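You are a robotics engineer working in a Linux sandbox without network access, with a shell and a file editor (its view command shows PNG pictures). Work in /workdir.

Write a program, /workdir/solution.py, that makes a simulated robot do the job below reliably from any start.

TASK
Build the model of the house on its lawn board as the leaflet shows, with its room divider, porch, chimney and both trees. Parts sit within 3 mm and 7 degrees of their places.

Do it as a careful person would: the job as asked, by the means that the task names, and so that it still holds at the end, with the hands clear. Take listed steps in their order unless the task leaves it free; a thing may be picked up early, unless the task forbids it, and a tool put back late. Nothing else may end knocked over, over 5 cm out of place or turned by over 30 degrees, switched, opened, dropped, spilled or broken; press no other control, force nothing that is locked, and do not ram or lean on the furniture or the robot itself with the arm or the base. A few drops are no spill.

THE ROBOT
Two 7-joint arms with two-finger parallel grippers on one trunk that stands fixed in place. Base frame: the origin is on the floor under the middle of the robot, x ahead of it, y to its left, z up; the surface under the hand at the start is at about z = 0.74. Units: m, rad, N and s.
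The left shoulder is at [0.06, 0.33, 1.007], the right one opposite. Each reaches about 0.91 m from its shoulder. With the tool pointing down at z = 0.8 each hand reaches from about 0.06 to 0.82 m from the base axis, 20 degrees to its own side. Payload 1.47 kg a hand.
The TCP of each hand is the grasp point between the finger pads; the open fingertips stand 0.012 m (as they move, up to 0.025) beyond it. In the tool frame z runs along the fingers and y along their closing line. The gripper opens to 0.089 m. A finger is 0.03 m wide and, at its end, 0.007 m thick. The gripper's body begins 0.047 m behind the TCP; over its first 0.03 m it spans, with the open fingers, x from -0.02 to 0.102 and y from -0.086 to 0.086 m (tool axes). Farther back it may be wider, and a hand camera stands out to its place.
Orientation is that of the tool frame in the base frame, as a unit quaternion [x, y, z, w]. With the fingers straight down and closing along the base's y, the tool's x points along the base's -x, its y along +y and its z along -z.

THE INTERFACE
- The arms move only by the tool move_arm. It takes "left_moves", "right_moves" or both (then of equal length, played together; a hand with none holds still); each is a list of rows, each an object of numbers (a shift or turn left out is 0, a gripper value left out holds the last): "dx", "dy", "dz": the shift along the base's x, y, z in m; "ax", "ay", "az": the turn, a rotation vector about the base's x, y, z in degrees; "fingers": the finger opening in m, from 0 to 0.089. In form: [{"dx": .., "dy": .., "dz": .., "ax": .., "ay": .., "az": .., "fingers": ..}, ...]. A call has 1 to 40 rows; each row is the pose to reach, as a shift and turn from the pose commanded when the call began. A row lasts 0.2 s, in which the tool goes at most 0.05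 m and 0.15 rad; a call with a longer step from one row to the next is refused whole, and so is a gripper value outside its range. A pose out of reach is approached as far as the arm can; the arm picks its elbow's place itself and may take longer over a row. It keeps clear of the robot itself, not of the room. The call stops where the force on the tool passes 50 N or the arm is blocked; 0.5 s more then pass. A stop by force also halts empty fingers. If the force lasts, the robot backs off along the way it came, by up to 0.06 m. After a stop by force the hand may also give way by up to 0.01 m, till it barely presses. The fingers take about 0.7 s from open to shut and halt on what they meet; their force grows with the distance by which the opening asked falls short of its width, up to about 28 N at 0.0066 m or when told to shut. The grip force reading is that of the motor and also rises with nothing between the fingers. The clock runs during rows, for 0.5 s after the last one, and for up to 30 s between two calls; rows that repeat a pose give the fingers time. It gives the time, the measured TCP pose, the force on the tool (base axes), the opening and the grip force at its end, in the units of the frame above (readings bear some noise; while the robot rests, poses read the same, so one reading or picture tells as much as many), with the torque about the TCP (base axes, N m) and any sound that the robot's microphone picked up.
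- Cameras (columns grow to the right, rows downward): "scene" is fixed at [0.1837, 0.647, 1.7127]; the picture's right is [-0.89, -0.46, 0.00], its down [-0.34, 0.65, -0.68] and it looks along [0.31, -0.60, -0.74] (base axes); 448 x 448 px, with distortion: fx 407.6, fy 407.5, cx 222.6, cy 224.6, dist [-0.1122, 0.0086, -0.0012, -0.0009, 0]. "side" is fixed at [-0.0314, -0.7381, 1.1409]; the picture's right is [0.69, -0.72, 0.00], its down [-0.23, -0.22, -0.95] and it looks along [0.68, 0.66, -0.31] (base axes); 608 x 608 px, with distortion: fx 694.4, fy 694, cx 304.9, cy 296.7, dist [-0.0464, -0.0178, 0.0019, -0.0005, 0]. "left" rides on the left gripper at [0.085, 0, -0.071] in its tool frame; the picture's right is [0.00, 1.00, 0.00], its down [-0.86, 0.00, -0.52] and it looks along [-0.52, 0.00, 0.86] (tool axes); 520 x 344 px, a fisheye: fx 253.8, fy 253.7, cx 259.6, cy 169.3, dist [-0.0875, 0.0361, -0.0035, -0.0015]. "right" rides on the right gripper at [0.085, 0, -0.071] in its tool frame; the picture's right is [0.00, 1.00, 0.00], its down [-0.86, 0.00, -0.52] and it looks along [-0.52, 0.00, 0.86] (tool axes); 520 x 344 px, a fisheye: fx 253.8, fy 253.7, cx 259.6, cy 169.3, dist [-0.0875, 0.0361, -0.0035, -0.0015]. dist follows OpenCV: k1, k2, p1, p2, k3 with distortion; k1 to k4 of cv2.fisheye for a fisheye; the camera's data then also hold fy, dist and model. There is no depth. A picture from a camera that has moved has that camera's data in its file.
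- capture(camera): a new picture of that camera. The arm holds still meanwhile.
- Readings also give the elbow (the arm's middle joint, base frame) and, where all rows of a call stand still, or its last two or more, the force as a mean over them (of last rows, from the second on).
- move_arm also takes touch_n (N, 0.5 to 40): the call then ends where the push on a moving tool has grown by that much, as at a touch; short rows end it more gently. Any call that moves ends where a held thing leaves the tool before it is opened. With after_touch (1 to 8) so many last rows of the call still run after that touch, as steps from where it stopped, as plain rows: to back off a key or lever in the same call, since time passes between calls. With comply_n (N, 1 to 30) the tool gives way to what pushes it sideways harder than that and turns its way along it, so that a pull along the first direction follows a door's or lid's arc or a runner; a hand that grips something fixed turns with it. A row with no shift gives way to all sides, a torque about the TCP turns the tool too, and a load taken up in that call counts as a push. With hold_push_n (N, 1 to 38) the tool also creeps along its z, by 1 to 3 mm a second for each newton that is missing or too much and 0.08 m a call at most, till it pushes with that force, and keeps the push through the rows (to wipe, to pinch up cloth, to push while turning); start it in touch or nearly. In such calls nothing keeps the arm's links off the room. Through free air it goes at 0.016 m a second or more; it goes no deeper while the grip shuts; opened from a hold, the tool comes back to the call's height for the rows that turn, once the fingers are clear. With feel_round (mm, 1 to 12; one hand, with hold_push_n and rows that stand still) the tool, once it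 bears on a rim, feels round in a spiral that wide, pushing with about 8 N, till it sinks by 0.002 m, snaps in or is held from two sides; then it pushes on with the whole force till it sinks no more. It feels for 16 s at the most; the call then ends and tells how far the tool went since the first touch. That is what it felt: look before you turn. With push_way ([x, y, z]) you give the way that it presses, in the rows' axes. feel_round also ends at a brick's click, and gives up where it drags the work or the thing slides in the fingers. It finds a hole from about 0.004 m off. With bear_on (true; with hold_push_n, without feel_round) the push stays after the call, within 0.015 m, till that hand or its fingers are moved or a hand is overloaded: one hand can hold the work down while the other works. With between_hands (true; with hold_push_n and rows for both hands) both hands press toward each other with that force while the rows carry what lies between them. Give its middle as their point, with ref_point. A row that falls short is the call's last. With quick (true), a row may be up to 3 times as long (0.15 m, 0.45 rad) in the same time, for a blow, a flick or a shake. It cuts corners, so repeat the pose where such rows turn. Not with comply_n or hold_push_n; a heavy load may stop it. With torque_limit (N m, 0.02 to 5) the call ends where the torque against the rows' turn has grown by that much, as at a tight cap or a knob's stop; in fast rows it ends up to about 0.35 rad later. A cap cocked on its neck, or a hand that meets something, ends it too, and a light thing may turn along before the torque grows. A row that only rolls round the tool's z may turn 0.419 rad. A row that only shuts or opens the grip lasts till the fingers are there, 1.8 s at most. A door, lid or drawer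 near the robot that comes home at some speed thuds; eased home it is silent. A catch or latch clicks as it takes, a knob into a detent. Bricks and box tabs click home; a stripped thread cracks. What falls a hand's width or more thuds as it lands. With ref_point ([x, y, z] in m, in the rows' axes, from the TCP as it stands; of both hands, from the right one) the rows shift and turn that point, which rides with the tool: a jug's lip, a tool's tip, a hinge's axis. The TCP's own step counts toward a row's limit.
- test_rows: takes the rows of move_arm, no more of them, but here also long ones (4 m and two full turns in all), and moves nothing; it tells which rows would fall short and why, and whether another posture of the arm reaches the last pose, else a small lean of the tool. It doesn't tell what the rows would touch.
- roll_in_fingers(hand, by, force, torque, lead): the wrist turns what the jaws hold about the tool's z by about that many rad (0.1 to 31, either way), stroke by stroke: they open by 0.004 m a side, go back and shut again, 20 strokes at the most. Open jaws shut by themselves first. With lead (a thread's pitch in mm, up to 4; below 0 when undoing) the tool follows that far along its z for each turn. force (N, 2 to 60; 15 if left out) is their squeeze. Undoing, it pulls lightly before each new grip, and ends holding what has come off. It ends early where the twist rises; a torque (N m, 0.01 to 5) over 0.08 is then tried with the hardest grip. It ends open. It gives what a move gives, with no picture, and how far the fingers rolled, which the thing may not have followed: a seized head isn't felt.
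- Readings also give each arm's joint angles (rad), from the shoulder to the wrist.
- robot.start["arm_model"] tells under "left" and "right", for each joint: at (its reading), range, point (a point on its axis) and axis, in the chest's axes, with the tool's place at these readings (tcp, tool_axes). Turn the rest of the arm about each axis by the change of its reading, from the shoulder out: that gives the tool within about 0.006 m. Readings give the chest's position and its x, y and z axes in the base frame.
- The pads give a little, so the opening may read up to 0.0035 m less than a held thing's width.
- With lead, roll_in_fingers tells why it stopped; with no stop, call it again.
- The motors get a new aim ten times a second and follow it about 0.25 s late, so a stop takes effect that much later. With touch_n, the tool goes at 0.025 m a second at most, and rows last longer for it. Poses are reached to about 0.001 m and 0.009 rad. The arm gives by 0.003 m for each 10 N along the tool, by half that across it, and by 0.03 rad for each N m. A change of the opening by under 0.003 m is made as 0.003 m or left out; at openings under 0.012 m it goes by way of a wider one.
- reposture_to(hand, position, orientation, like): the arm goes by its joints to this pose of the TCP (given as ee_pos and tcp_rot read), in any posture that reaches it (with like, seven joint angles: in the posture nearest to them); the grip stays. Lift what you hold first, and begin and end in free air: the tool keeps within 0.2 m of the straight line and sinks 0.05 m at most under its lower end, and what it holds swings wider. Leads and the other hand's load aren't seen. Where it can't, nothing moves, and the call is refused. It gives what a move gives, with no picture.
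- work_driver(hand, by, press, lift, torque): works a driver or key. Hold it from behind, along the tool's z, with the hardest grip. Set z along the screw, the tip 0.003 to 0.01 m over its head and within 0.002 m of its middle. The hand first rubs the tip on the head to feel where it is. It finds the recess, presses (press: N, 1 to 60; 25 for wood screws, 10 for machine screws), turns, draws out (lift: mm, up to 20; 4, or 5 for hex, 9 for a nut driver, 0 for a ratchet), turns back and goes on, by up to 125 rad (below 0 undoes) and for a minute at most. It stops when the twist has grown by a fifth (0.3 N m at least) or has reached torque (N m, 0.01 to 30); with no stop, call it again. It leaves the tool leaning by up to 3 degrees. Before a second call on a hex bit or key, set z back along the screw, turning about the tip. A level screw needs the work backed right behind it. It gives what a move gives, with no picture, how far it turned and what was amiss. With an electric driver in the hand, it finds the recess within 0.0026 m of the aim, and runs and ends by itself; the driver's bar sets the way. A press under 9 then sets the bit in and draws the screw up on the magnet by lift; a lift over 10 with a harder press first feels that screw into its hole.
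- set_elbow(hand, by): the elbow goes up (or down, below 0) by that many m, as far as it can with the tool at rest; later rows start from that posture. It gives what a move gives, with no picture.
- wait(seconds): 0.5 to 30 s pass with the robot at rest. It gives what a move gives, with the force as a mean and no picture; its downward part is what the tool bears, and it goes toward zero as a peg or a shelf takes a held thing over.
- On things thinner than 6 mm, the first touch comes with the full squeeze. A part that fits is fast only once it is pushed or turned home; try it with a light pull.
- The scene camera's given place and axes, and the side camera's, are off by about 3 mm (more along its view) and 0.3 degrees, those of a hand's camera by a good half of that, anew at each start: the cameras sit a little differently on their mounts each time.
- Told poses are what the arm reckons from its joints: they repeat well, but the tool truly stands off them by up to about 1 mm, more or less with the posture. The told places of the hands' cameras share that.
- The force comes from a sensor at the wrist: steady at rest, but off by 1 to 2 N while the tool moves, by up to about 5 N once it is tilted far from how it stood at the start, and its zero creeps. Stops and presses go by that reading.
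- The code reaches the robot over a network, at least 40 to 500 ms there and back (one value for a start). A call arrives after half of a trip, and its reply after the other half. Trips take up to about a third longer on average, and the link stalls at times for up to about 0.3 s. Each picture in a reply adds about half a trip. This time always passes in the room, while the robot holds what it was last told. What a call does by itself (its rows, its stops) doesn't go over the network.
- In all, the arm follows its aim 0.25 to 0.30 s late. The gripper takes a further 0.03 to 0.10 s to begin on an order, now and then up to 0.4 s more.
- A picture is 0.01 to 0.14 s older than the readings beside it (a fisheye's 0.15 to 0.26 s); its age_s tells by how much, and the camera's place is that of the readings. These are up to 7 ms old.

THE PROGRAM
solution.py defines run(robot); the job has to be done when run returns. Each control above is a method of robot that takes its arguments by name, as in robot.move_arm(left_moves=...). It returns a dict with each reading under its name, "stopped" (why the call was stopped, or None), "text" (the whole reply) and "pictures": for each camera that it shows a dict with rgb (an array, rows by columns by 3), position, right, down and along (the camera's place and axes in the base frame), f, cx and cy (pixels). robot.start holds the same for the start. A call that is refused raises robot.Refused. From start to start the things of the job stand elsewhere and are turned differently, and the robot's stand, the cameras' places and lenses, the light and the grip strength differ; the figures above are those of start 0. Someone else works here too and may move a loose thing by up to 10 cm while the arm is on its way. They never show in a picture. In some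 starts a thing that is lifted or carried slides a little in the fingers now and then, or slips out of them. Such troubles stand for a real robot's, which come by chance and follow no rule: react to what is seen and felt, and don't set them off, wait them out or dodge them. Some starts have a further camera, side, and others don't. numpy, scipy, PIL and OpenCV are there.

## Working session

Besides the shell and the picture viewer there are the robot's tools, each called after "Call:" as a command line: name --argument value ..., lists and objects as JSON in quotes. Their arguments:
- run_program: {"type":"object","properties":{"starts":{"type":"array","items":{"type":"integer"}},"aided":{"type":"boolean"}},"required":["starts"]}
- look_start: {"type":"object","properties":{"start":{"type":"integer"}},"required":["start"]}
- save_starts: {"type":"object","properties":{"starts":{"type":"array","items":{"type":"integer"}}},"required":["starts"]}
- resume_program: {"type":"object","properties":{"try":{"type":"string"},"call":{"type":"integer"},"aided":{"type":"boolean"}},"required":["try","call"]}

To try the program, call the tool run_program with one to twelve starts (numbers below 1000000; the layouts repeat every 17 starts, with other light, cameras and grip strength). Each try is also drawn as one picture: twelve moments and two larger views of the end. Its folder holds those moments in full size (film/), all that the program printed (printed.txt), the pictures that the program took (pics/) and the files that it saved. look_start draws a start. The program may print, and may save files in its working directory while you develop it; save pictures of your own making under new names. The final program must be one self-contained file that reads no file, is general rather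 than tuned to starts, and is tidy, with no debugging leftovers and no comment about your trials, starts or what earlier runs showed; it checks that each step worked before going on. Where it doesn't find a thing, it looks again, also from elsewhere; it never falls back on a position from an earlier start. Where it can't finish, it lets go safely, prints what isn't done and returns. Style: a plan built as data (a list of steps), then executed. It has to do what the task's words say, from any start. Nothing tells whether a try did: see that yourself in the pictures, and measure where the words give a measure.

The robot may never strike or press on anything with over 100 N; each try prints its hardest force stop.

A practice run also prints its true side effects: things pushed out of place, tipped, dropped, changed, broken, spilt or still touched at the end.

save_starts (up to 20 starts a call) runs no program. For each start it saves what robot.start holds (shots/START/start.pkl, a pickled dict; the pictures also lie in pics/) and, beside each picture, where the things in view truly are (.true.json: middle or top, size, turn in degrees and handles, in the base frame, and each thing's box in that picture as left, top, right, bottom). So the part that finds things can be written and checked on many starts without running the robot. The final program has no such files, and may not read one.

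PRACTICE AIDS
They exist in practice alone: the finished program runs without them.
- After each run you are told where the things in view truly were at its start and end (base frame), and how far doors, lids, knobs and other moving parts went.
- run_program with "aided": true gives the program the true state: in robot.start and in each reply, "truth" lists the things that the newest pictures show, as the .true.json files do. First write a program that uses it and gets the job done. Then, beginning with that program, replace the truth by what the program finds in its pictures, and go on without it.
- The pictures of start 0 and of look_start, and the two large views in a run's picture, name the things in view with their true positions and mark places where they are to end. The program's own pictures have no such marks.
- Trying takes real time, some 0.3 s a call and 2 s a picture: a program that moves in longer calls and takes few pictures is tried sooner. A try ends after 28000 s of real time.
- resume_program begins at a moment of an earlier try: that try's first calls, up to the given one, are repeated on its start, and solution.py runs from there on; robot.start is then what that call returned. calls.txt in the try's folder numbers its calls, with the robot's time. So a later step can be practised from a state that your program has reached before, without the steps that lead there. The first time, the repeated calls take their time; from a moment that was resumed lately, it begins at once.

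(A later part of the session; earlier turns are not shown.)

```bash
cd /workdir; cat src/6_planner.py
```

```text
# ---------------------------------------------------------------------------- planning

FLYING_HEIGHT = 0.26    # over the table, where an arm may change its posture
STAND_OFF = 0.045       # from a grasp, where the hand takes its last look

# Where a pinched point may lie on the pads (aside of their middle, short of their tips; mm), and at what cost.
ON_POINT = {(0, 12): 0, (0, 7): 0.6, (5, 7): 0.8, (5, 4.5): 1.6, (10, 3.5): 2.5}
ON_RIM = {(0, 12): 0, (0, 7): 0.3, (0, 4): 0.6, (0, 1): 1, (0, -2): 1.6, (0, -5): 2.5}
ON_SHEET = {(0, 7): 0, (0, 3): 0.3, (0, 1.5): 0.8, (7, 1.5): 1.3, (12, 1.5): 2}


@dataclass(eq=False)
class Pinch:
    """A way to hold a part, in its own frame and in millimetres."""
    across: float           # its width between the pads
    points: list            # the middles between the pads
    pads: dict
    sweep: int = 50         # degrees by which the hand may lean either way round the closing line
    closing: tuple = (0, 1, 0)
    side: tuple = (0, 0, 1)     # from where the hand comes

    @property
    def width(self):
        return self.across * MM

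    @property
    def opening(self):
        return min(self.width + (0.014 if self.across > 30 else 0.011), WIDE_OPEN)

    @cached_property
    def grasps(self):
        """Poses of the tool in the part's frame, and how much worse each holds it than the best."""
        axes = np.array([np.cross(self.closing, self.side), self.closing, self.side]).T
        pads = {(way * aside, depth): cost for (aside, depth), cost in self.pads.items() for way in (1, -1)}
        holds, costs = [], []
        for point, angle, (aside, depth), flip in itertools.product(
                self.points, range(-self.sweep, self.sweep + 1, 10), pads, (0, 180)):
            rotation = axes @ about(Y, angle) @ about(Z, flip) @ DOWN
            pad = np.array([aside * MM, 0, finger_reach(self.width) - depth * MM])
            holds.append(pose(np.array(point) * MM - rotation @ pad, rotation))
            costs.append(pads[aside, depth] + (np.hypot(*point[:2]) / 50) ** 2)
        return np.array(holds), np.array(costs)


def by_rim(xs, z, across=8, sweep=50):
    return Pinch(across, [(x, 0, z) for x in xs], ON_RIM, sweep)


def by_height(xs, height, sweep=0, pads=ON_SHEET):
    return Pinch(height, [(x, 0, height / 2) for x in xs], pads, sweep, (0, 0, 1), (0, 1, 0))


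def by_eave(side):
    down = unit(np.array([0, side, -PITCH]))
    return Pinch(4.7, [(x, 56 * side, 14.65) for x in (0, -35, 35)], ON_RIM, 30, tuple(np.cross(X, down)), tuple(down))


# The first pinch of a part suits its seat; the others are for picking it up where that one can't.
LONG_WALL = by_rim((0, -28, 28, -56, 56), 65), by_rim((-62, 62), 62, sweep=100)
BY_TRUNK = Pinch(8, [(0, 0, 9)], ON_POINT, 130)
PINCHES = {
    "divider": [by_rim((0, -28, 28), 58), by_rim((-33, 33), 55, sweep=100), by_height((0, -18, 18), 68)],
    "door": [by_rim((0,), 41, sweep=90), Pinch(24, [(0, 0, 41), (0, 0, 30), (0, 0, 18)], ON_SHEET, 100, (1, 0, 0)),
             by_height((0,), 52, 90)],
    "doorway wall": [*LONG_WALL, by_height((-43, 43), 75)],
    "window wall": [*LONG_WALL, by_height((0, -25, 25, -45, 45), 75)],
    "gable": [Pinch(8, [(0, 0, 95), (-28, 0, 80), (28, 0, 80)], ON_RIM), by_rim((-43, 43), 68, sweep=100),
              Pinch(80, [(0, 0, -8.5)], {(0, 3): 0, (0, 1.5): 0.5}, 0, (1, 0, 0), (0, 1, 0))],
    "column": [Pinch(10, [(0, 0, 44)], ON_POINT, 100), Pinch(10, [(0, 0, 12), (0, 0, 28)], ON_POINT, 130),
               by_height((0,), 64, 0, {(0, 3.5): 0, (7, 3.5): 0.5, (12, 3.5): 1})],
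    "canopy": [Pinch(80, [(0, 0, 5)], ON_SHEET), Pinch(46, [(0, y, 5) for y in (0, -20, 20)], ON_SHEET, 100, (1, 0, 0)),
               Pinch(80, [(-11, 0, 5), (11, 0, 5)], ON_SHEET, 100),
               Pinch(10, [(11, y, 5) for y in (0, -28, 28)], ON_RIM, 100, (0, 0, 1), (1, 0, 0))],
    "roof": [by_rim((0, -25, 25, -50, 50), 57, 9.6), by_eave(1), by_eave(-1)],
    "chimney": [Pinch(22, [(0, 0, 133)], ON_POINT, 100),
                Pinch(17.7, [(0, 0, z) for z in (105, 70, 35, 12)], ON_POINT, 130)],
    "maple": [Pinch(38, [(0, 0, 45)], ON_POINT, 100), BY_TRUNK],
    "fir": [Pinch(34, [(0, 0, 31)], ON_POINT, 100), Pinch(27, [(0, 0, 48)], ON_POINT, 100), BY_TRUNK],
}


def backed(tool, distance):
    return shifted(tool, -distance * tool[:3, 2])


class Envelope:
    """The room that the gripper needs at some opening, and to shut from there to some width."""

    def __init__(self, opening, fingers=1.5 * MM, body=4 * MM, width=None):
        self.boxes = gripper_boxes(opening)
        self.boxes += np.where(np.arange(len(self.boxes)) < 4, fingers, body)[:, None, None] * [[-1], [1]]
        self.boxes[:2, 1, 2] = finger_reach(width) + 0.5 * MM if width else self.boxes[:2, 1, 2]
        corners = np.vstack([list(itertools.product(*box.T)) for box in self.boxes])
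        self.corners = corners[ConvexHull(corners).vertices]

    @property
    def cloud(self):
        return np.vstack([np.mgrid[tuple(slice(a, b, 1j * (2 + (b - a) // 0.012)) for a, b in box.T)].reshape(3, -1).T
                          for box in self.boxes])

    def extent(self, tools, axis):
        """The corners' coordinates along an axis of the base."""
        return tools[..., axis, :3] @ self.corners.T + tools[..., axis, 3:]

    def hits(self, tool, cloud):
        points = within(self.corners, tool, cloud, 0)
        return any(np.all((points > low) & (points < high), axis=1).any() for low, high in self.boxes)


def within(corners, frame, cloud, margin):
    """Those points of a cloud that lie in the box round some corners, in the frame of these corners."""
    outer = apply(frame, corners)
    for axis in (2, 1, 0):
        values = cloud[:, axis]
        cloud = cloud[(values > outer[:, axis].min() - 2 * abs(margin)) & (values < outer[:, axis].max() + 2 * abs(margin))]
    points = apply(inverse(frame), cloud)
    return points[np.all((points > corners.min(axis=0) - margin) & (points < corners.max(axis=0) + margin), axis=1)]


def touches(shape, frame, cloud, margin):
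    points = within(shape.hull, frame, cloud, margin)
    return bool(len(points)) and shape.depth(points).min() < margin


@dataclass
class Transfer:
    """A way for one hand to move a part."""
    hand: Hand
    pinch: Pinch
    start: np.ndarray       # the part's pose before
    goal: np.ndarray        # and after
    hold: np.ndarray        # the tool's pose in the part's frame
    joints: np.ndarray      # the posture in which the hand arrives over the part
    descent: list           # the tool's poses from there to its stand-off
    route: list             # and from over the start to over the goal


class Planner:
    """Chooses hands, grasps and paths that keep clear of what is in the scene."""

    def __init__(self, scene, hands):
        self.scene, self.hands, self.tried = scene, hands, []

    def ascent(self, hand, tool):
        """Poses from this one up to the flying height, drawing in as far as the arm needs to."""
        path, top = [tool], self.scene.table + FLYING_HEIGHT
        limit = max(0.96, hand.arm.stretch(tool))
        while path[-1][2, 3] < top - MM:
            tool = shifted(tool, Z * min(0.04, top - tool[2, 3]))
            while hand.arm.stretch(tool) > limit:
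                tool = shifted(tool, 0.005 * unit((hand.arm.shoulder - tool[:3, 3]) * [1, 1, 0]))
            path.append(tool)
        return path

    def strain(self, tools, envelope, farthest):
        """How awkward poses of the tool are for each hand; infinite where they can't be had."""
        tilt = np.degrees(np.arccos(np.clip(-tools[..., 2, 2], -1, 1)))
        heights = envelope.extent(tools, 2) - self.scene.table
        room = np.all((heights > 0) & (envelope.extent(tools, 0) < farthest + 0.15 * heights), axis=-1)
        costs = []
        for hand in self.hands:
            stretch = hand.arm.stretch(tools)
            cost = (tilt / 35) ** 2 + (np.maximum(stretch - 0.9, 0) / 0.05) ** 2 + 0.5 * stretch \
                + np.maximum(np.abs(hand.arm.roll(tools)) - 2.3, 0) * 2
            costs.append(np.where(room & (stretch < 0.985), cost, np.inf))
        return np.array(costs)

    def options(self, part, pinch, frames):
        """The part's poses that look like these, the tool's poses for each grasp of them, and their strain."""
        alike = (np.asarray(frames)[:, None] @ part.symmetries()).reshape(-1, 4, 4)
        tools = alike @ pinch.grasps[0][:, None]
        board = self.scene.stands["board"]
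        farthest = np.maximum((alike[:, 0, :3] @ part.shape.hull.T + alike[:, 0, 3:]).max(axis=1, keepdims=True),
                              apply(board.frame, board.shape.hull)[:, 0].max()) + 0.055
        return alike, tools, self.strain(tools, Envelope(pinch.opening, 0.5 * MM, width=pinch.width), farthest)

    def effort(self, part, frame):
        """The least strain with which a part can be held at some pose."""
        pinch = PINCHES[part.name][0]
        return np.min(self.options(part, pinch, [frame])[2].min(axis=(0, 2)) + pinch.grasps[1])

    def is_covered(self, part, ignoring=()):
        """Whether something loose lies on a part."""
        return any(touches(part.shape, shifted(part.frame, Z * lift * MM), apply(other.frame, other.shape.cloud), -MM)
                   for other in self.scene.strays if other not in (part, *ignoring) for lift in (8, 16, 24, 32))

    def transfers(self, part, starts, goals, ignoring=(), hands=None, besides=()):
        """Ways to move a part from one of some poses to one of some others, the easiest first."""
        if not len(starts) or not len(goals) or np.array_equal(starts[0], part.frame) and self.is_covered(part, ignoring):
            return
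        cloud = np.vstack([self.scene.cloud(without=(part, *ignoring)), *besides])
        for pinch in PINCHES[part.name]:
            yield from self.transfers_by(pinch, hands or self.hands, part, starts, goals, cloud)

    def transfers_by(self, pinch, hands, part, starts, goals, cloud):
        holds, penalties = pinch.grasps
        penalties = np.array([penalties + sum(0.5 * (np.abs(holds - hold)[:, 2].max(axis=1) < 0.003)
                                              for *whose, hold in self.tried if whose == [part, hand])
                              + (0 if hand in hands else np.inf) for hand in self.hands])
        shut, spread = Envelope(pinch.width + 1.5 * MM, 0, 2 * MM), Envelope(pinch.opening, width=pinch.width)
        frames, tools, costs = zip(*(self.options(part, pinch, each) for each in (starts, goals)))
        totals = costs[0].min(axis=2) + costs[1].min(axis=2) + penalties

        @lru_cache(maxsize=None)
        def is_free(end, grasp, index):
            tool = tools[end][grasp, index]
            return not any(spread.hits(each, cloud) for each in (
                tool, backed(tool, STAND_OFF / 2), backed(tool, STAND_OFF), shifted(tool, 0.02 * Z), shifted(tool, 0.05 * Z)))

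        while totals.min() < np.inf:
            side, grasp = np.unravel_index(totals.argmin(), totals.shape)
            hand, (first, second) = self.hands[side], (cost[side, grasp] for cost in costs)
            rolls = [hand.arm.roll(each[grasp]) for each in tools]
            pairs = first[:, None] + second + 0.15 * np.abs(rolls[0][:, None] - rolls[1])
            i, j = np.unravel_index(pairs.argmin(), pairs.shape)
            pick, place = tools[0][grasp, i], tools[1][grasp, j]
            if shut.hits(holds[grasp], part.shape.cloud):
                first[:] = np.inf
            elif not is_free(0, grasp, i):
                first[i] = np.inf
            elif not is_free(1, grasp, j) or hand.arm.posture(place) is None:
                second[j] = np.inf
            elif not (arrival := self.arrival(hand, pick, spread, cloud)):
                first[i] = np.inf
            else:
                second[j] = np.inf
                route = self.route(hand, part.shape, holds[grasp], pick, place, arrival[0], pinch.opening, cloud)
                if route:
                    start = frames[0][i - i % len(part.symmetries())]
                    hold = inverse(start) @ pick
                    yield Transfer(hand, pinch, start, place @ inverse(hold), hold, *arrival[1:], route)
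            totals[side, grasp] = first.min() + second.min() + penalties[side, grasp]

    def can_lift(self, part, frame, ignoring=()):
        return any(self.transfers(part, [frame], [shifted(frame, 0.2 * Z - 0.1 * X)], ignoring))

    def detours(self, part, spots, ignoring=(), onward=None):
        """Ways to lay a part on one of some spots; with onward, on one from which that finds a way."""
        for first in range(0, len(spots) * self.can_lift(part, part.frame, ignoring), 12):
            goals = spots[first:first + 12]
            if onward:
                goals = [plan.start for plan in itertools.islice(onward(goals, ignoring), 3)]
            yield from self.transfers(part, [part.frame], goals, ignoring)

    def meetings(self, part, giver):
        """Poses in which one hand may hold a part out to the other."""
        point = max(0.48, self.scene.area[0, 0] + 0.07), 0, self.scene.table + 0.21
        flips = (0,) if len(part.symmetries()) > 1 else (0, 180)
        for heading, tilt, flip in itertools.product((0, 25, -25), (45, 62), flips):
            meeting = pose(rotation=about(Z, heading) @ about(X, tilt * giver.outward) @ about(Z, flip))
            yield shifted(meeting, point - apply(meeting, part.shape.middle))

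    def takeover(self, part, giver, pinch, meeting, hold, goals, ignoring=(), margin=0.005):
        """A way for the other hand to take a part that is held out on to one of some poses, or None."""
        body = Envelope(pinch.opening, margin, 2 * margin).cloud
        takers = [hand for hand in self.hands if hand is not giver]
        return next(self.transfers(part, [meeting], goals, ignoring, takers, [apply(meeting @ hold, body)]), None)

    def handovers(self, part, starts, goals, ignoring=()):
        """Ways for one hand to hold a part out so that the other can take it on to one of some poses."""
        if part.shape.radius > 0.05 and any(self.can_lift(part, start, ignoring) for start in starts[:3]):
            for giver, meeting in itertools.chain(*zip(*([(hand, each) for each in self.meetings(part, hand)]
                                                         for hand in self.hands))):
                for plan in itertools.islice(self.transfers(part, starts, [meeting], ignoring, [giver]), 4):
                    if self.takeover(part, giver, plan.pinch, plan.goal, plan.hold, goals, ignoring):
                        yield plan

    def stroke(self, point, way, axes, opening, headings, cloud):
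        """A hand, its pose with the fingertips at a point, and its arrival there, for a push along a way; or None."""
        envelope = Envelope(opening)
        for lean, heading, hand in itertools.product((0, 15, 30), headings, self.hands[::1 if point[1] > 0 else -1]):
            tool = pose(rotation=axes @ about(Z, 90) @ about(Y, -lean) @ about(Z, heading) @ DOWN)
            corners = apply(tool, envelope.corners)
            tool = shifted(tool, point - corners[corners[:, 2] < corners[:, 2].min() + MM].mean(axis=0))
            path = [tool, *trace([tool, shifted(tool, way)], 0.01)]
            if hand.arm.stretch(np.array(path)).max() < 0.98 and not any(envelope.hits(each, cloud) for each in path):
                arrival = self.arrival(hand, tool, envelope, self.scene.cloud())
                if arrival and hand.arm.follow(path, arrival[0]) is not None:
                    return hand, tool, arrival

    def slides(self, part):
        """Ways, and strokes for them, to draw a part under the shut fingertips to where it can be pinched."""
        start, cloud, (low, high) = part.frame, self.scene.cloud(without=[part]), self.scene.area
        stands = [thing for thing in self.scene.around(part) if thing.name in self.scene.stands]
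        axes = self.scene.stands["board"].frame[:3, :3]
        ways = [frame @ about(Z, degrees) @ X for frame in [stand.frame[:3, :3] for stand in stands] or [axes]
                for degrees in range(0, 360, 45)]
        top = apply(start, part.shape.facing(start[2, :3]))
        point = top[np.argmin(np.linalg.norm((top - apply(start, part.shape.centre))[:, :2], axis=1) - 0.1 * top[:, 2])]
        for length, way in itertools.product((0.03, 0.05, 0.08, 0.12, 0.16), ways):
            end = (part.middle + length * way)[:2]
            if any(whose == [part] and way @ old > 0.9 for *whose, old in self.tried) or np.any((end < low) | (end > high)) \
                    or any(touches(part.shape, shifted(start, share * way + 3 * MM * Z), cloud, -2.5 * MM)
                           for share in np.arange(0.01, length + MM, 0.01)):
                continue
            if self.can_lift(part, self.scene.dropped(part, shifted(start, (length - 0.015) * way))):
                for aside in (0 * X, X, -X, Y, -Y):
                    stroke = self.stroke(point + 0.005 * axes @ aside, length * way, axes, 0, (180, 90, -90, 0), cloud)
                    if stroke:
                        yield length * way, stroke

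    def arrival(self, hand, pick, envelope, cloud):
        """The posture at a grasp, that at the flying height over it, and the way down to the stand-off."""
        path = self.ascent(hand, backed(pick, STAND_OFF))
        if len(path) < 3:
            path.append(backed(path[-1], 0.08))
        low = hand.arm.posture(pick)
        high = None if low is None else hand.arm.follow(path, low)
        if high is not None and not any(envelope.hits(tool, cloud) for tool in path):
            return low, high, path[::-1]

    def route(self, hand, shape, hold, pick, place, joints, opening, cloud):
        """The lowest free way over from one grasp pose to another that the arm can follow, or None."""
        if np.all(np.less(gap(pick, place), (0.015, 12))):
            return [shifted(pick, 0.012 * Z), shifted(place, 0.014 * Z)]
        change = Rotation.from_matrix(place[:3, :3] @ pick[:3, :3].T)
        spin = (2 * np.arctan2(*change.as_quat()[2:]) + np.pi) % (2 * np.pi) - np.pi
        lean = turn_vector(turn(-spin * Z) @ change.as_matrix())
        envelope, inward = Envelope(opening, 0.01, 0.01), unit((hand.arm.shoulder - pick[:3, 3]) * [1, 1, 0])
        for spin, bow in itertools.product((spin, spin - 2 * np.pi * np.sign(spin)), (0, 0.08)):
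            count = 2 + int(max(gap(pick, place)[0] / 0.03, (abs(spin) + np.linalg.norm(lean)) / 0.13))
            path = np.array([pose(between(pick, place, share)[:3, 3] + bow * np.sin(np.pi * share) * inward,
                                  turn(share * spin * Z) @ turn(share * lean) @ pick[:3, :3])
                             for share in np.linspace(0, 1, count)])
            path[:, 2, 3] += 0.03
            if hand.arm.stretch(path).max() > 0.99 or hand.arm.follow(path, joints) is None:
                continue
            for tool in path:
                while envelope.hits(tool, cloud) or touches(shape, tool @ inverse(hold), cloud, 0.015) \
                        or min(envelope.extent(tool, 2).min(), apply(tool @ inverse(hold), shape.hull)[:, 2].min()) \
                        < self.scene.table + 0.015:
                    tool[2, 3] += 0.01
            steps = np.abs(np.arange(count)[:, None] - np.arange(count))
            path[:, 2, 3] = np.max(path[:, 2, 3] - 0.012 * np.maximum(steps - 1, 0), axis=1)
            if hand.arm.stretch(path).max() < 0.99 and hand.arm.follow([*path, place], joints) is not None:
                return list(path)

    def onward(self, hand, part, goal):
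        """The way for a part that is in the hand already."""
        hold = inverse(part.local)
        return self.route(hand, part.shape, hold, hand.frame, goal @ hold, hand.joints, hand.width,
                          self.scene.cloud(without=[part]))

    def restings(self, hand, part, spots):
        """Poses on some spots, and ways there, in which a hand can let go of the part that it holds."""
        goals = (np.array(spots).reshape(-1, 1, 4, 4) @ part.symmetries()).reshape(-1, 4, 4)
        envelope, cloud = Envelope(hand.pinch.opening, 0.5 * MM), self.scene.cloud(without=[part])
        costs = self.strain(goals @ inverse(part.local), envelope, 1)[self.hands.index(hand)]
        for k in np.argsort(costs)[:40]:
            if costs[k] < np.inf and not envelope.hits(goals[k] @ inverse(part.local), cloud):
                if route := self.onward(hand, part, goals[k]):
                    yield goals[k], route

    def spots(self, part, reserved):
        """Free places on the table for a part: first as it lies now, but turned anyhow, and the roomiest first."""
        cell, (low, high) = 0.005, self.scene.area
        taken = np.vstack([self.scene.cloud(without=[part]), *reserved])[:, :2]
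        free = np.ones(((high - low) / cell + 1).astype(int), np.uint8)
        cells = ((taken - low) / cell).astype(int)
        free[tuple(cells[np.all((cells >= 0) & (cells < free.shape), axis=1)].T)] = 0
        room = cv2.distanceTransform(free, cv2.DIST_L2, 3) * cell
        grid = np.mgrid[low[0]:high[0]:0.02, low[1]:high[1]:0.02].reshape(2, -1).T
        ups, spots = part.symmetries()[:, :3, :3] @ part.frame[2, :3], []
        for attitude in sorted(part.attitudes(), key=lambda rotation: -np.max(ups @ rotation[2])):
            found = []
            for degrees in range(0, 360, 30):
                frame = part.resting(about(Z, degrees) @ attitude, self.scene.table)
                outline = apply(frame, part.shape.cloud[::len(part.shape.cloud) // 80])[:, :2]
                places = grid[np.all((grid + outline.min(axis=0) > low) & (grid + outline.max(axis=0) < high), axis=1)]
                cells = ((places[:, None] + outline - low) / cell).astype(int)
                clear = np.minimum(room[cells[..., 0], cells[..., 1]].min(axis=1), 0.05)
                worth = np.minimum(clear, places[:, 0] + outline[:, 0].min() - low[0] + 0.02) \
                    - 0.05 * np.linalg.norm(places - part.middle[:2], axis=1)
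                found += [(worth[k], shifted(frame, np.r_[places[k], 0]))
                          for k in np.argsort(-worth)[:90:6] if clear[k] > 0.02]
            spots += [frame for _, frame in sorted(found, key=lambda pair: -pair[0])[:96]]
        return spots

    def lookout(self, hand, point):
        """A pose of the tool from which its camera watches a point from the side, and the posture there."""
        for degrees, distance in itertools.product((70, 50, 90), (0.23, 0.27)):
            rotation = about(Z, -hand.outward * degrees)
            tool = pose(np.r_[point[:2], self.scene.table + 0.235] - distance * rotation[:, 0],
                        rotation @ about(Y, -25) @ DOWN)
            joints = hand.arm.posture(tool)
            if joints is not None:
                yield tool, joints
```

```bash
cd /workdir; cat src/5_scene.py src/4_arms.py
```

```text
# ---------------------------------------------------------------------------- the table

LEVEL = np.array([1, 1, 0.3]), np.array([0.15, 0.15, 1])      # how freely a resting thing shifts and turns
# How a part may slide in the fingers: down and across (mm), and round their closing line (degrees).
SLIDES = [(down, across, angle) for down in range(11) for across in (0, -4, 4) for angle in range(-6, 7, 2)
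          if not across or (down % 3 == 0 and angle % 4 == 0)]
# How it may stand wrong in a socket: too high (mm), and leaning about its x and y (degrees).
LEANS = [size * way for size in (2, 4, 6, 8) for way in (X, Y, -Y, Z, -Z)]


class Scene:
    """What is believed to be on the table, kept up to date from pictures."""

    def __init__(self):
        self.table, self.area = 0.74, None      # its height, and the corners of where things may be laid
        self.bounds = np.array([(0.2, -0.7), (0.95, 0.7)])      # and of where they are looked for
        self.stands = {name: Thing(name, SHAPES[name]) for name in ("board", "rack", "holder")}
        self.parts = [Thing(name, SHAPES[name], place, self.stands[stand])
                      for stand, stock in STOCK.items() for name, place in stock]
        self.parts += [Thing(name, SHAPES[name]) for name in ("roof", "canopy", "maple", "fir")]
        self.everything = [*self.stands.values(), *self.parts]

    @property
    def known(self):
        return [thing for thing in self.everything if (thing.base or thing).local is not None]

    @property
    def loose(self):
        """The things that rest on the table by themselves, found or not."""
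        return [thing for thing in self.everything if thing.base is None]

    @property
    def strays(self):
        """The parts that have been seen outside any socket."""
        return [part for part in self.parts if part.base is None and part.local is not None]

    def group(self, root):
        return [root, *(part for part in self.parts if part.base is root)]

    def cloud(self, without=()):
        return np.vstack([apply(thing.frame, thing.shape.cloud) for thing in self.known if thing not in without])

    def around(self, part):
        """The other things that may be under a part or beside it."""
        return [thing for thing in self.known if thing is not part
                and np.linalg.norm((thing.middle - part.middle)[:2]) < thing.shape.radius + part.shape.radius]

    def settle(self, part, without=()):
        """Lets the model of a part sink, and tip by a few degrees, until it rests on what is under it."""
        for _ in range(3):
            points = apply(part.frame, part.shape.facing(-part.frame[2, :3]))
            centre, heights = apply(part.frame, part.shape.centre), points[:, 2] - self.table
            for thing in set(self.around(part)) - set(without):
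                downward = np.tile(-thing.frame[2, :3], (len(points), 1))
                reach = thing.shape.cast(apply(inverse(thing.frame), points + 0.006 * Z), downward)[0]
                heights = np.minimum(heights, reach - 0.006)
            levers = np.c_[np.cross(points - centre, Z)[:, :2], np.ones(len(points))]
            change = linprog(Z, -levers, heights, bounds=[(-0.08, 0.08), (-0.08, 0.08), (-1, 1)]).x
            part.frame = shifted(turned(part.frame, turn(change * [1, 1, 0]), centre), change * Z)

    def dropped(self, part, frame):
        """Where a part would come to rest from some pose."""
        model = Thing(part.name, part.shape, frame)
        for _ in range(3):
            self.settle(model, [part])
        return model.frame

    def is_propped(self, part):
        """Whether the model of a part touches two things, so that it may be leaning."""
        points = apply(part.frame, part.shape.cloud)
        gaps = [thing.shape.depth(apply(inverse(thing.frame), points)).min() for thing in self.around(part)]
        return np.sum(np.abs([points[:, 2].min() - self.table, *gaps]) < 4.5 * MM) > 1

    def is_socketed(self, part):
        """Whether the model of a part has its foot in a slot or a hole."""
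        foot = apply(part.frame, part.shape.hull[part.shape.hull[:, 2] < MM] * [0.7, 0.3, 0])
        for stand in set(self.around(part)) & set(self.stands.values()):
            points = apply(inverse(stand.frame), foot)
            colours = stand.shape.cast(points + 0.02 * Z, np.tile(-Z, (len(points), 1)))[1]
            if part.frame[2, 2] > 0.9 and -0.012 < points[:, 2].min() < -0.003 and COLOUR_NAMES.index("hole") in colours:
                return True
        return False

    def measure(self, root, views):
        """Fits a loose thing to the pictures, at rest if they allow it; gives the edge points found and sought."""
        group = self.group(root)
        if root.name in self.stands:
            root.frame = upright(root.frame)
            return sum(fit([Freedom(group, 4 * LEVEL[0], [1, 1, 3] * LEVEL[1])], views, self.known).values())
        counts = fit([Freedom(group, [4, 4, 2], 3)], views, self.known)[root]
        if self.is_socketed(root):
            return counts
        free, needed = root.frame, 0.9 if self.is_propped(root) else 0.7 * (counts[0] > 0.8 * counts[1])
        self.settle(root)
        at_rest = fit([Freedom(group, [4, 4, 0.4], [0.2, 0.2, 3])], views, self.known, reaches=(5, 3, 2, 2))[root]
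        if at_rest[0] >= needed * counts[0]:
            return at_rest
        root.frame = free
        return counts

    def weigh(self, root, views):
        """Measures a loose thing; gives how much speaks for it being there, and the share of its edges found."""
        found, sought = self.measure(root, views)
        edges, colours = found / max(sought, 1), colour_match(self.group(root), views, self.known)[0]
        if sought < 12 or edges < 0.5 or colours < (0.2 if edges > 0.8 else 0.45):
            return 0, 0
        return found * edges ** 3 * colours, edges

    def track(self, part, base, views, settled=False, levels=()):
        """Fits a part that is held or stands in a socket, with the stand under it; gives the share of edges found.

        A settled part keeps its pose unless another fits clearly better.  Levels are heights at which it may rest.
        """
        if part.base.name == "tool":
            tool, tilt = part.base.frame, 1.5 if part.name in ROUND else 0.5
            spreads, axes, pivot = ([1, 0.3, 1], [tilt, 1.2, tilt]), tool[:3, :3], apply(tool, 0.012 * Z)
            origin, down = tool @ part.grasped, unit(-axes[2] * [1, 0, 1])
            jumps = [(np.r_[fall * down + across * np.cross(Y, down), 0, angle, 0],
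                      0.2 * fall + 2.5 * abs(across) + (1.2 if fall > 2 else 2.5) * abs(angle))
                     for fall, across, angle in SLIDES]
        else:
            origin, spreads, axes, pivot = part.frame, (1, 2), part.frame[:3, :3], part.frame[:3, 3]
            jumps = [(np.r_[0, 0, lean, 0], 0.7 * np.linalg.norm(lean)) for lean in LEANS]
        tight, usual = (Freedom([part], *np.multiply(scale, spreads), axes, pivot) for scale in (0.1, 1))
        others = [Freedom([view], 1.5, 0.3, pivot=view.origin) for view in views[1:]]
        if base:
            others.append(Freedom([each for each in self.group(base) if each is not part], 2 * LEVEL[0], LEVEL[1]))
        sought = fit([tight, *others], views, self.known, reaches=(6, 4, 2, 2))[part][1]
        margin = 5 + 0.1 * sought if settled else 4

        def worth(trial):
            part.frame, doubt = trial
            rests = any(abs(part.frame[2, 3] - level) < 1.4 * MM for level in levels)
            return support(part, views, self.known) - doubt + rests * (margin + 10)

        trials = [(part.frame, 0)] + [(usual.moved(origin, np.r_[jump[:3] * MM, np.radians(jump[3:])]), margin + doubt)
                                      for jump, doubt in jumps if sought > 15]
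        part.frame, jumped = max(trials, key=worth)
        freedom = usual if jumped or not settled else tight
        found, sought = fit([freedom], views, self.known, reaches=(3, 2, 2))[part]
        return (found + 3) / (sought + 5)

    def candidates(self, root, views):
        """Poses in which a loose thing would explain colours that nothing else in these pictures does."""
        root.frame = np.eye(4)
        search = Search(self.group(root), views, self.known, self.bounds)

        def guesses(rotations, heights):
            return search.guesses(np.array([root.resting(rotation, self.table + height * MM)
                                            for rotation in rotations for height in heights]))

        if root.name in self.stands:
            return search.improve(guesses([np.eye(3)], [0]), (12, 12, 0), (0, 0, 12))[:2]
        level = search.improve(guesses(root.attitudes(), (0, 0, 10, 20, 20)), (12, 12, 0), (0, 0, 12))
        askew = guesses([*root.attitudes() * 20, *Rotation.random(100, 0).as_matrix()], (0, 10, 20, 40, 60, 80))
        return [*level[:6], *search.improve(level, (6, 6, 6), (10, 10, 10))[:2],
                *search.improve(askew, (10, 10, 10), (20, 20, 20), rounds=12)[:3]]

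    def locate(self, root, views, shunned=()):
        """Finds a loose thing in these pictures, first of all where it was seen last, but not at shunned points."""
        results = [(0, 0, root.local)]

        def consider(frames, shunned=()):
            for root.frame in frames:
                worth = self.weigh(root, views)
                if worth[0] > 0 and all(np.linalg.norm(root.middle - point) > 0.02 for point in shunned):
                    results.append((*worth, root.frame))
            return max(results, key=lambda result: result[0])

        worth, share, frame = consider([] if root.local is None else [root.local])
        if share < (0.6 if root.name in self.stands else 0.78):
            worth, share, frame = consider(self.candidates(root, views), shunned)
        if worth and root.name not in (*self.stands, *ROUND[1:]) and frame[2, 2] < 0.9 + 0.2 * (len(results) > 2):
            flips = [turned(np.eye(4), about(X, 180), root.shape.middle + rise * MM * Z) for rise in (0, FOOT / 2)]
            worth, share, frame = consider(frame @ flips, shunned)
        root.local = frame
        if worth and root.name == "roof":
            self.turn_roof(root, views)
        return worth > 0

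    def turn_roof(self, roof, views):
        """Turns the model of the roof so that its chimney hole is on the dark patch."""
        votes = 0
        for view, side in itertools.product(views, (1, -1)):
            points = np.array([(end * (50 + x), side * (28 + y), RIDGE + 5.6 - PITCH * (28 + y))
                               for end in (side, -side) for x in (-4, 0, 4) for y in (-4, 0, 4)])
            points = apply(roof.frame, points * MM)
            if visible(view, points, self.known).all():
                hole, slates = np.split(np.log(view.colours(view.project(points)[None])[0] + 6), 2)
                votes += side * (min(abs(hole.mean() - slates.mean()), 0.6) - 0.15)
        if votes < -0.2:
            roof.frame = roof.frame @ socket(0, 0, 180, 0)

    def chart(self, views):
        """Notes where things may be laid: among those that are there, and to their sides if the table is bare there."""
        footprint = self.cloud()[:, :2]
        self.area = np.array([footprint.min(axis=0), footprint.max(axis=0)])
        near, far = self.area[:, 0]
        self.bounds = np.array([(self.front_edge(views) + 0.006, self.area[0, 1] - 0.25),
                                (max(far, self.stands["board"].middle[0] + 0.18), self.area[1, 1] + 0.25)])
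        for end, more in ((0, -0.14), (1, 0.14)):
            strip = np.array([(x, self.area[end, 1] + share * more, self.table)
                              for x in np.linspace(near, (near + far) / 2, 8) for share in (0.3, 0.6, 1)])
            bare = [(view.likeness(view.colours(view.project(strip)[None])[0], np.array(TABLE_COLOUR)) > 0.5)
                    & visible(view, strip, self.known) for view in views]
            self.area[end, 1] += more * (np.any(bare, axis=0).mean() > 0.9)

    def front_edge(self, views):
        """Where the table ends: at the strongest change of brightness on the near side of the things."""
        xs = self.area[0, 0] - np.arange(0, 0.15, 0.003)
        grid = np.array([[(x, y, self.table) for y in np.linspace(-0.3, 0.3, 40)] for x in xs])
        changes = []
        for view in views:
            shown = view.shows(view.project(grid))
            brightness = np.log(view.colours(view.project(grid)).mean(axis=-1) + 6)
            changes.append(np.sum((brightness[:-2] - brightness[2:]) * (shown[:-2] & shown[2:]), axis=1))
        return xs[1 + np.abs(np.sum(changes, axis=0)).argmax()]

    def review(self, view):
        """Notices loose things that someone has moved, and finds them again if they are in view."""
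        for root in self.loose:
            if root.local is not None:
                share, size = colour_match(self.group(root), [view], self.known)
                if share < 0.55 and size > 300:
                    self.locate(root, [view])


# ---------------------------------------------------------------------------- the arms

DOWN = np.diag([-1.0, 1.0, -1.0])
WIDE_OPEN = 0.089
HAND_LENGTH, WRIST_OFFSET, ARM_LENGTH = 0.247, 0.076, 0.649


class Arm:
    """The joints of one arm, and the poses that it can reach."""

    def __init__(self, start, side):
        model = start["arm_model"][side]
        chest = pose(start["chest position"], np.transpose(start["chest axes"]))
        self.zero = np.array(model["at"])
        self.limits = np.transpose(model["range"]) + [[0.2], [-0.2]]
        self.limits[0, [3, 5]] = 0.55, 0.3      # the elbow and the wrist stay a little bent
        self.points = apply(chest, np.array(model["point"]))
        self.axes = unit(np.array(model["axis"]) @ chest[:3, :3].T)
        self.tool = chest @ pose(model["tcp"], np.transpose(model["tool_axes"]))
        self.shoulder = self.points[0]

    def stretch(self, tools):
        """How far the arm must be stretched for these poses of the tool; at 1 it is straight."""
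        along = tools[..., :3, 2]
        way = self.shoulder - tools[..., :3, 3] + HAND_LENGTH * along
        height = np.sum(way * along, axis=-1)
        aside = np.linalg.norm(way - height[..., None] * along, axis=-1)
        return np.hypot(height, aside - WRIST_OFFSET) / ARM_LENGTH

    def roll(self, tools):
        """Roughly the angle of the last joint: zero when the camera is on the far side of the hand."""
        outward = tools[..., :3, 3] - HAND_LENGTH * tools[..., :3, 2] - self.shoulder
        sideways = np.cross(Z, outward)
        return np.arctan2(np.sum(tools[..., :3, 0] * sideways, axis=-1), -np.sum(tools[..., :3, 1] * sideways, axis=-1))

    def forward(self, joints):
        frame, points, axes = np.eye(4), [], []
        for point, axis, rotation in zip(self.points, self.axes, turn(self.axes * (joints - self.zero)[:, None])):
            points.append(apply(frame, point))
            axes.append(frame[:3, :3] @ axis)
            frame = frame @ pose(point - rotation @ point, rotation)
        return frame @ self.tool, np.array(points), np.array(axes)

    def follow(self, path, joints):
        """The joint angles at the end of a path, with the elbow kept as it is; None if it is out of reach."""
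        for goal in path:
            for _ in range(25):
                tool, points, axes = self.forward(joints)
                error = np.r_[goal[:3, 3] - tool[:3, 3], 0.3 * turn_vector(goal[:3, :3] @ tool[:3, :3].T)]
                if np.linalg.norm(error) < MM:
                    break
                slopes = np.vstack([np.cross(axes, tool[:3, 3] - points).T, 0.3 * axes.T]) * (np.arange(7) != 2)
                step = slopes.T @ np.linalg.solve(slopes @ slopes.T + 1e-4 * np.eye(6), error)
                joints = np.clip(joints + step * min(1, 0.4 / np.abs(step).max()), *self.limits)
            else:
                return None
        return joints

    def posture(self, goal):
        """Joint angles with the elbow up that reach a pose, or None."""
        outward = goal[:3, 3] - HAND_LENGTH * goal[:3, 2] - self.shoulder
        heading, mirror = np.arctan2(outward[1], outward[0]), self.axes[0, 2]
        return self.follow([goal], np.array([heading * mirror, 0.4, 0, 1.5, 0, 1.2, -self.roll(goal) * mirror]))


class Hand:
    """Moves one gripper and knows where it is."""

    def __init__(self, robot, side):
        self.robot, self.side, self.arm = robot, side, Arm(robot.start, side)
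        self.outward = np.sign(self.arm.shoulder[1])
        self.tool = Thing("tool", None)
        self.read(robot.start)
        self.mount = inverse(self.frame) @ View(robot.start["pictures"][side], np.eye(4)).frame
        self.correction, self.grey, self.pinch = np.eye(4), np.full(3, 140.0), None

    @property
    def frame(self):
        return self.tool.frame

    def read(self, reply):
        rotation = Rotation.from_quat(reply[f"{self.side}_tcp_rot"]).as_matrix()
        self.tool.frame = pose(reply[f"{self.side}_ee_pos"], rotation)
        self.width, self.joints = reply[f"{self.side}_grip_width"], np.array(reply[f"{self.side}_joint angles"])

    def rows(self, path, **extra):
        rows, twist = [], np.zeros(3)
        for frame in path:
            shift = frame[:3, 3] - self.frame[:3, 3]
            short = np.degrees(turn_vector(frame[:3, :3] @ self.frame[:3, :3].T))
            twist = min(short, short - 360 * unit(short), key=lambda way: np.linalg.norm(way - twist))
            rows.append(dict(zip(("dx", "dy", "dz", "ax", "ay", "az"), np.r_[shift, twist].tolist()), **extra))
        return {f"{self.side}_moves": rows}

    def order(self, control, **arguments):
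        try:
            reply = getattr(self.robot, control)(**arguments)
        except self.robot.Refused as refusal:
            raise Trouble(f"the {self.side} arm refused: {refusal}")
        if control != "test_rows":
            self.read(reply)
        return reply

    def can_follow(self, path):
        return "short" not in self.order("test_rows", **self.rows(path))["text"]

    def move(self, *corners, step=0.035, touch=None, **extra):
        """Goes through these poses in straight lines; tells whether it got there without a touch."""
        path = trace([self.frame, *corners], step) + [corners[-1]]
        for part in np.array_split(path, (len(path) + 19) // 20):
            reply = self.order("move_arm", **self.rows(part, **extra), **({"touch_n": touch} if touch else {}))
            if reply["stopped"] and touch and "as much as was asked" in reply["stopped"]:
                return False
            if reply["stopped"]:
                raise Trouble(reply["stopped"].split(";")[0])
            if "out of reach" in reply["text"]:
                back = 0.015 * unit((self.arm.shoulder - self.frame[:3, 3]) * [1, 1, 0]) + 0.01 * Z
                self.order("move_arm", **self.rows([shifted(self.frame, back)] * 2), touch_n=5)
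                raise Trouble(f"the {self.side} hand can't reach that far")
        if not touch and gap(self.frame, corners[-1])[0] > 0.003:       # the arm had given way to a push before
            self.order("move_arm", **self.rows(trace([self.frame, corners[-1]], 0.01)))
        return True

    def shift(self, way, **options):
        return self.move(shifted(self.frame, way), **options)

    def rub(self, way, force):
        """Moves along a way while pressing down, and lifts off."""
        path = trace([self.frame, shifted(self.frame, way)], 0.005)
        self.order("move_arm", **self.rows([self.frame] * 3 + path + path[-1:]), hold_push_n=force, push_way=[0, 0, -1])
        with suppress(Trouble):     # to the robot, what both fingertips have pressed on counts as held
            self.shift(0.015 * Z, step=0.005)

    def grip(self, opening):
        self.order("move_arm", **self.rows([self.frame] * 2, fingers=float(opening)))

    def reposture(self, goal, joints):
        self.order("reposture_to", hand=self.side, position=goal[:3, 3].tolist(), like=joints.tolist(),
                   orientation=Rotation.from_matrix(goal[:3, :3]).as_quat().tolist())

    def outline(self):
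        """The fingers and the rest of the gripper as things."""
        opening = round(self.width, 3)
        return [Thing("fingers", finger_shape(opening), self.frame), Thing("body", gripper_shade(opening), self.frame)]

    def look(self):
        view = View(self.robot.capture(camera=self.side)["pictures"][self.side], self.correction)
        self.tool.frame = view.frame @ inverse(self.mount @ self.correction)
        view.grey = self.grey
        return view

    def calibrate(self, views):
        """Finds how the camera really sits, from where the open fingers appear in its pictures."""
        errors = []
        for view in views:
            told = view.frame
            fingers = Thing("fingers", finger_shape(round(self.width, 4)), told @ inverse(self.mount))
            others, view.grippers = view.grippers, []
            fit([Freedom([view], 3, 0.15, pivot=view.origin), Freedom([fingers], 0.01, 0.01)], [view], [],
                reaches=(10, 6, 4, 2, 2))
            error, view.frame, view.grippers = inverse(told) @ view.frame, told, others
            errors.append(np.r_[error[:3, 3], turn_vector(error[:3, :3])])
        error = np.median(errors, axis=0)
        self.correction, self.grey = pose(error[:3], turn(error[3:])), np.median([view.grey for view in views], axis=0)
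        for view in views:
            view.frame = view.frame @ self.correction
```

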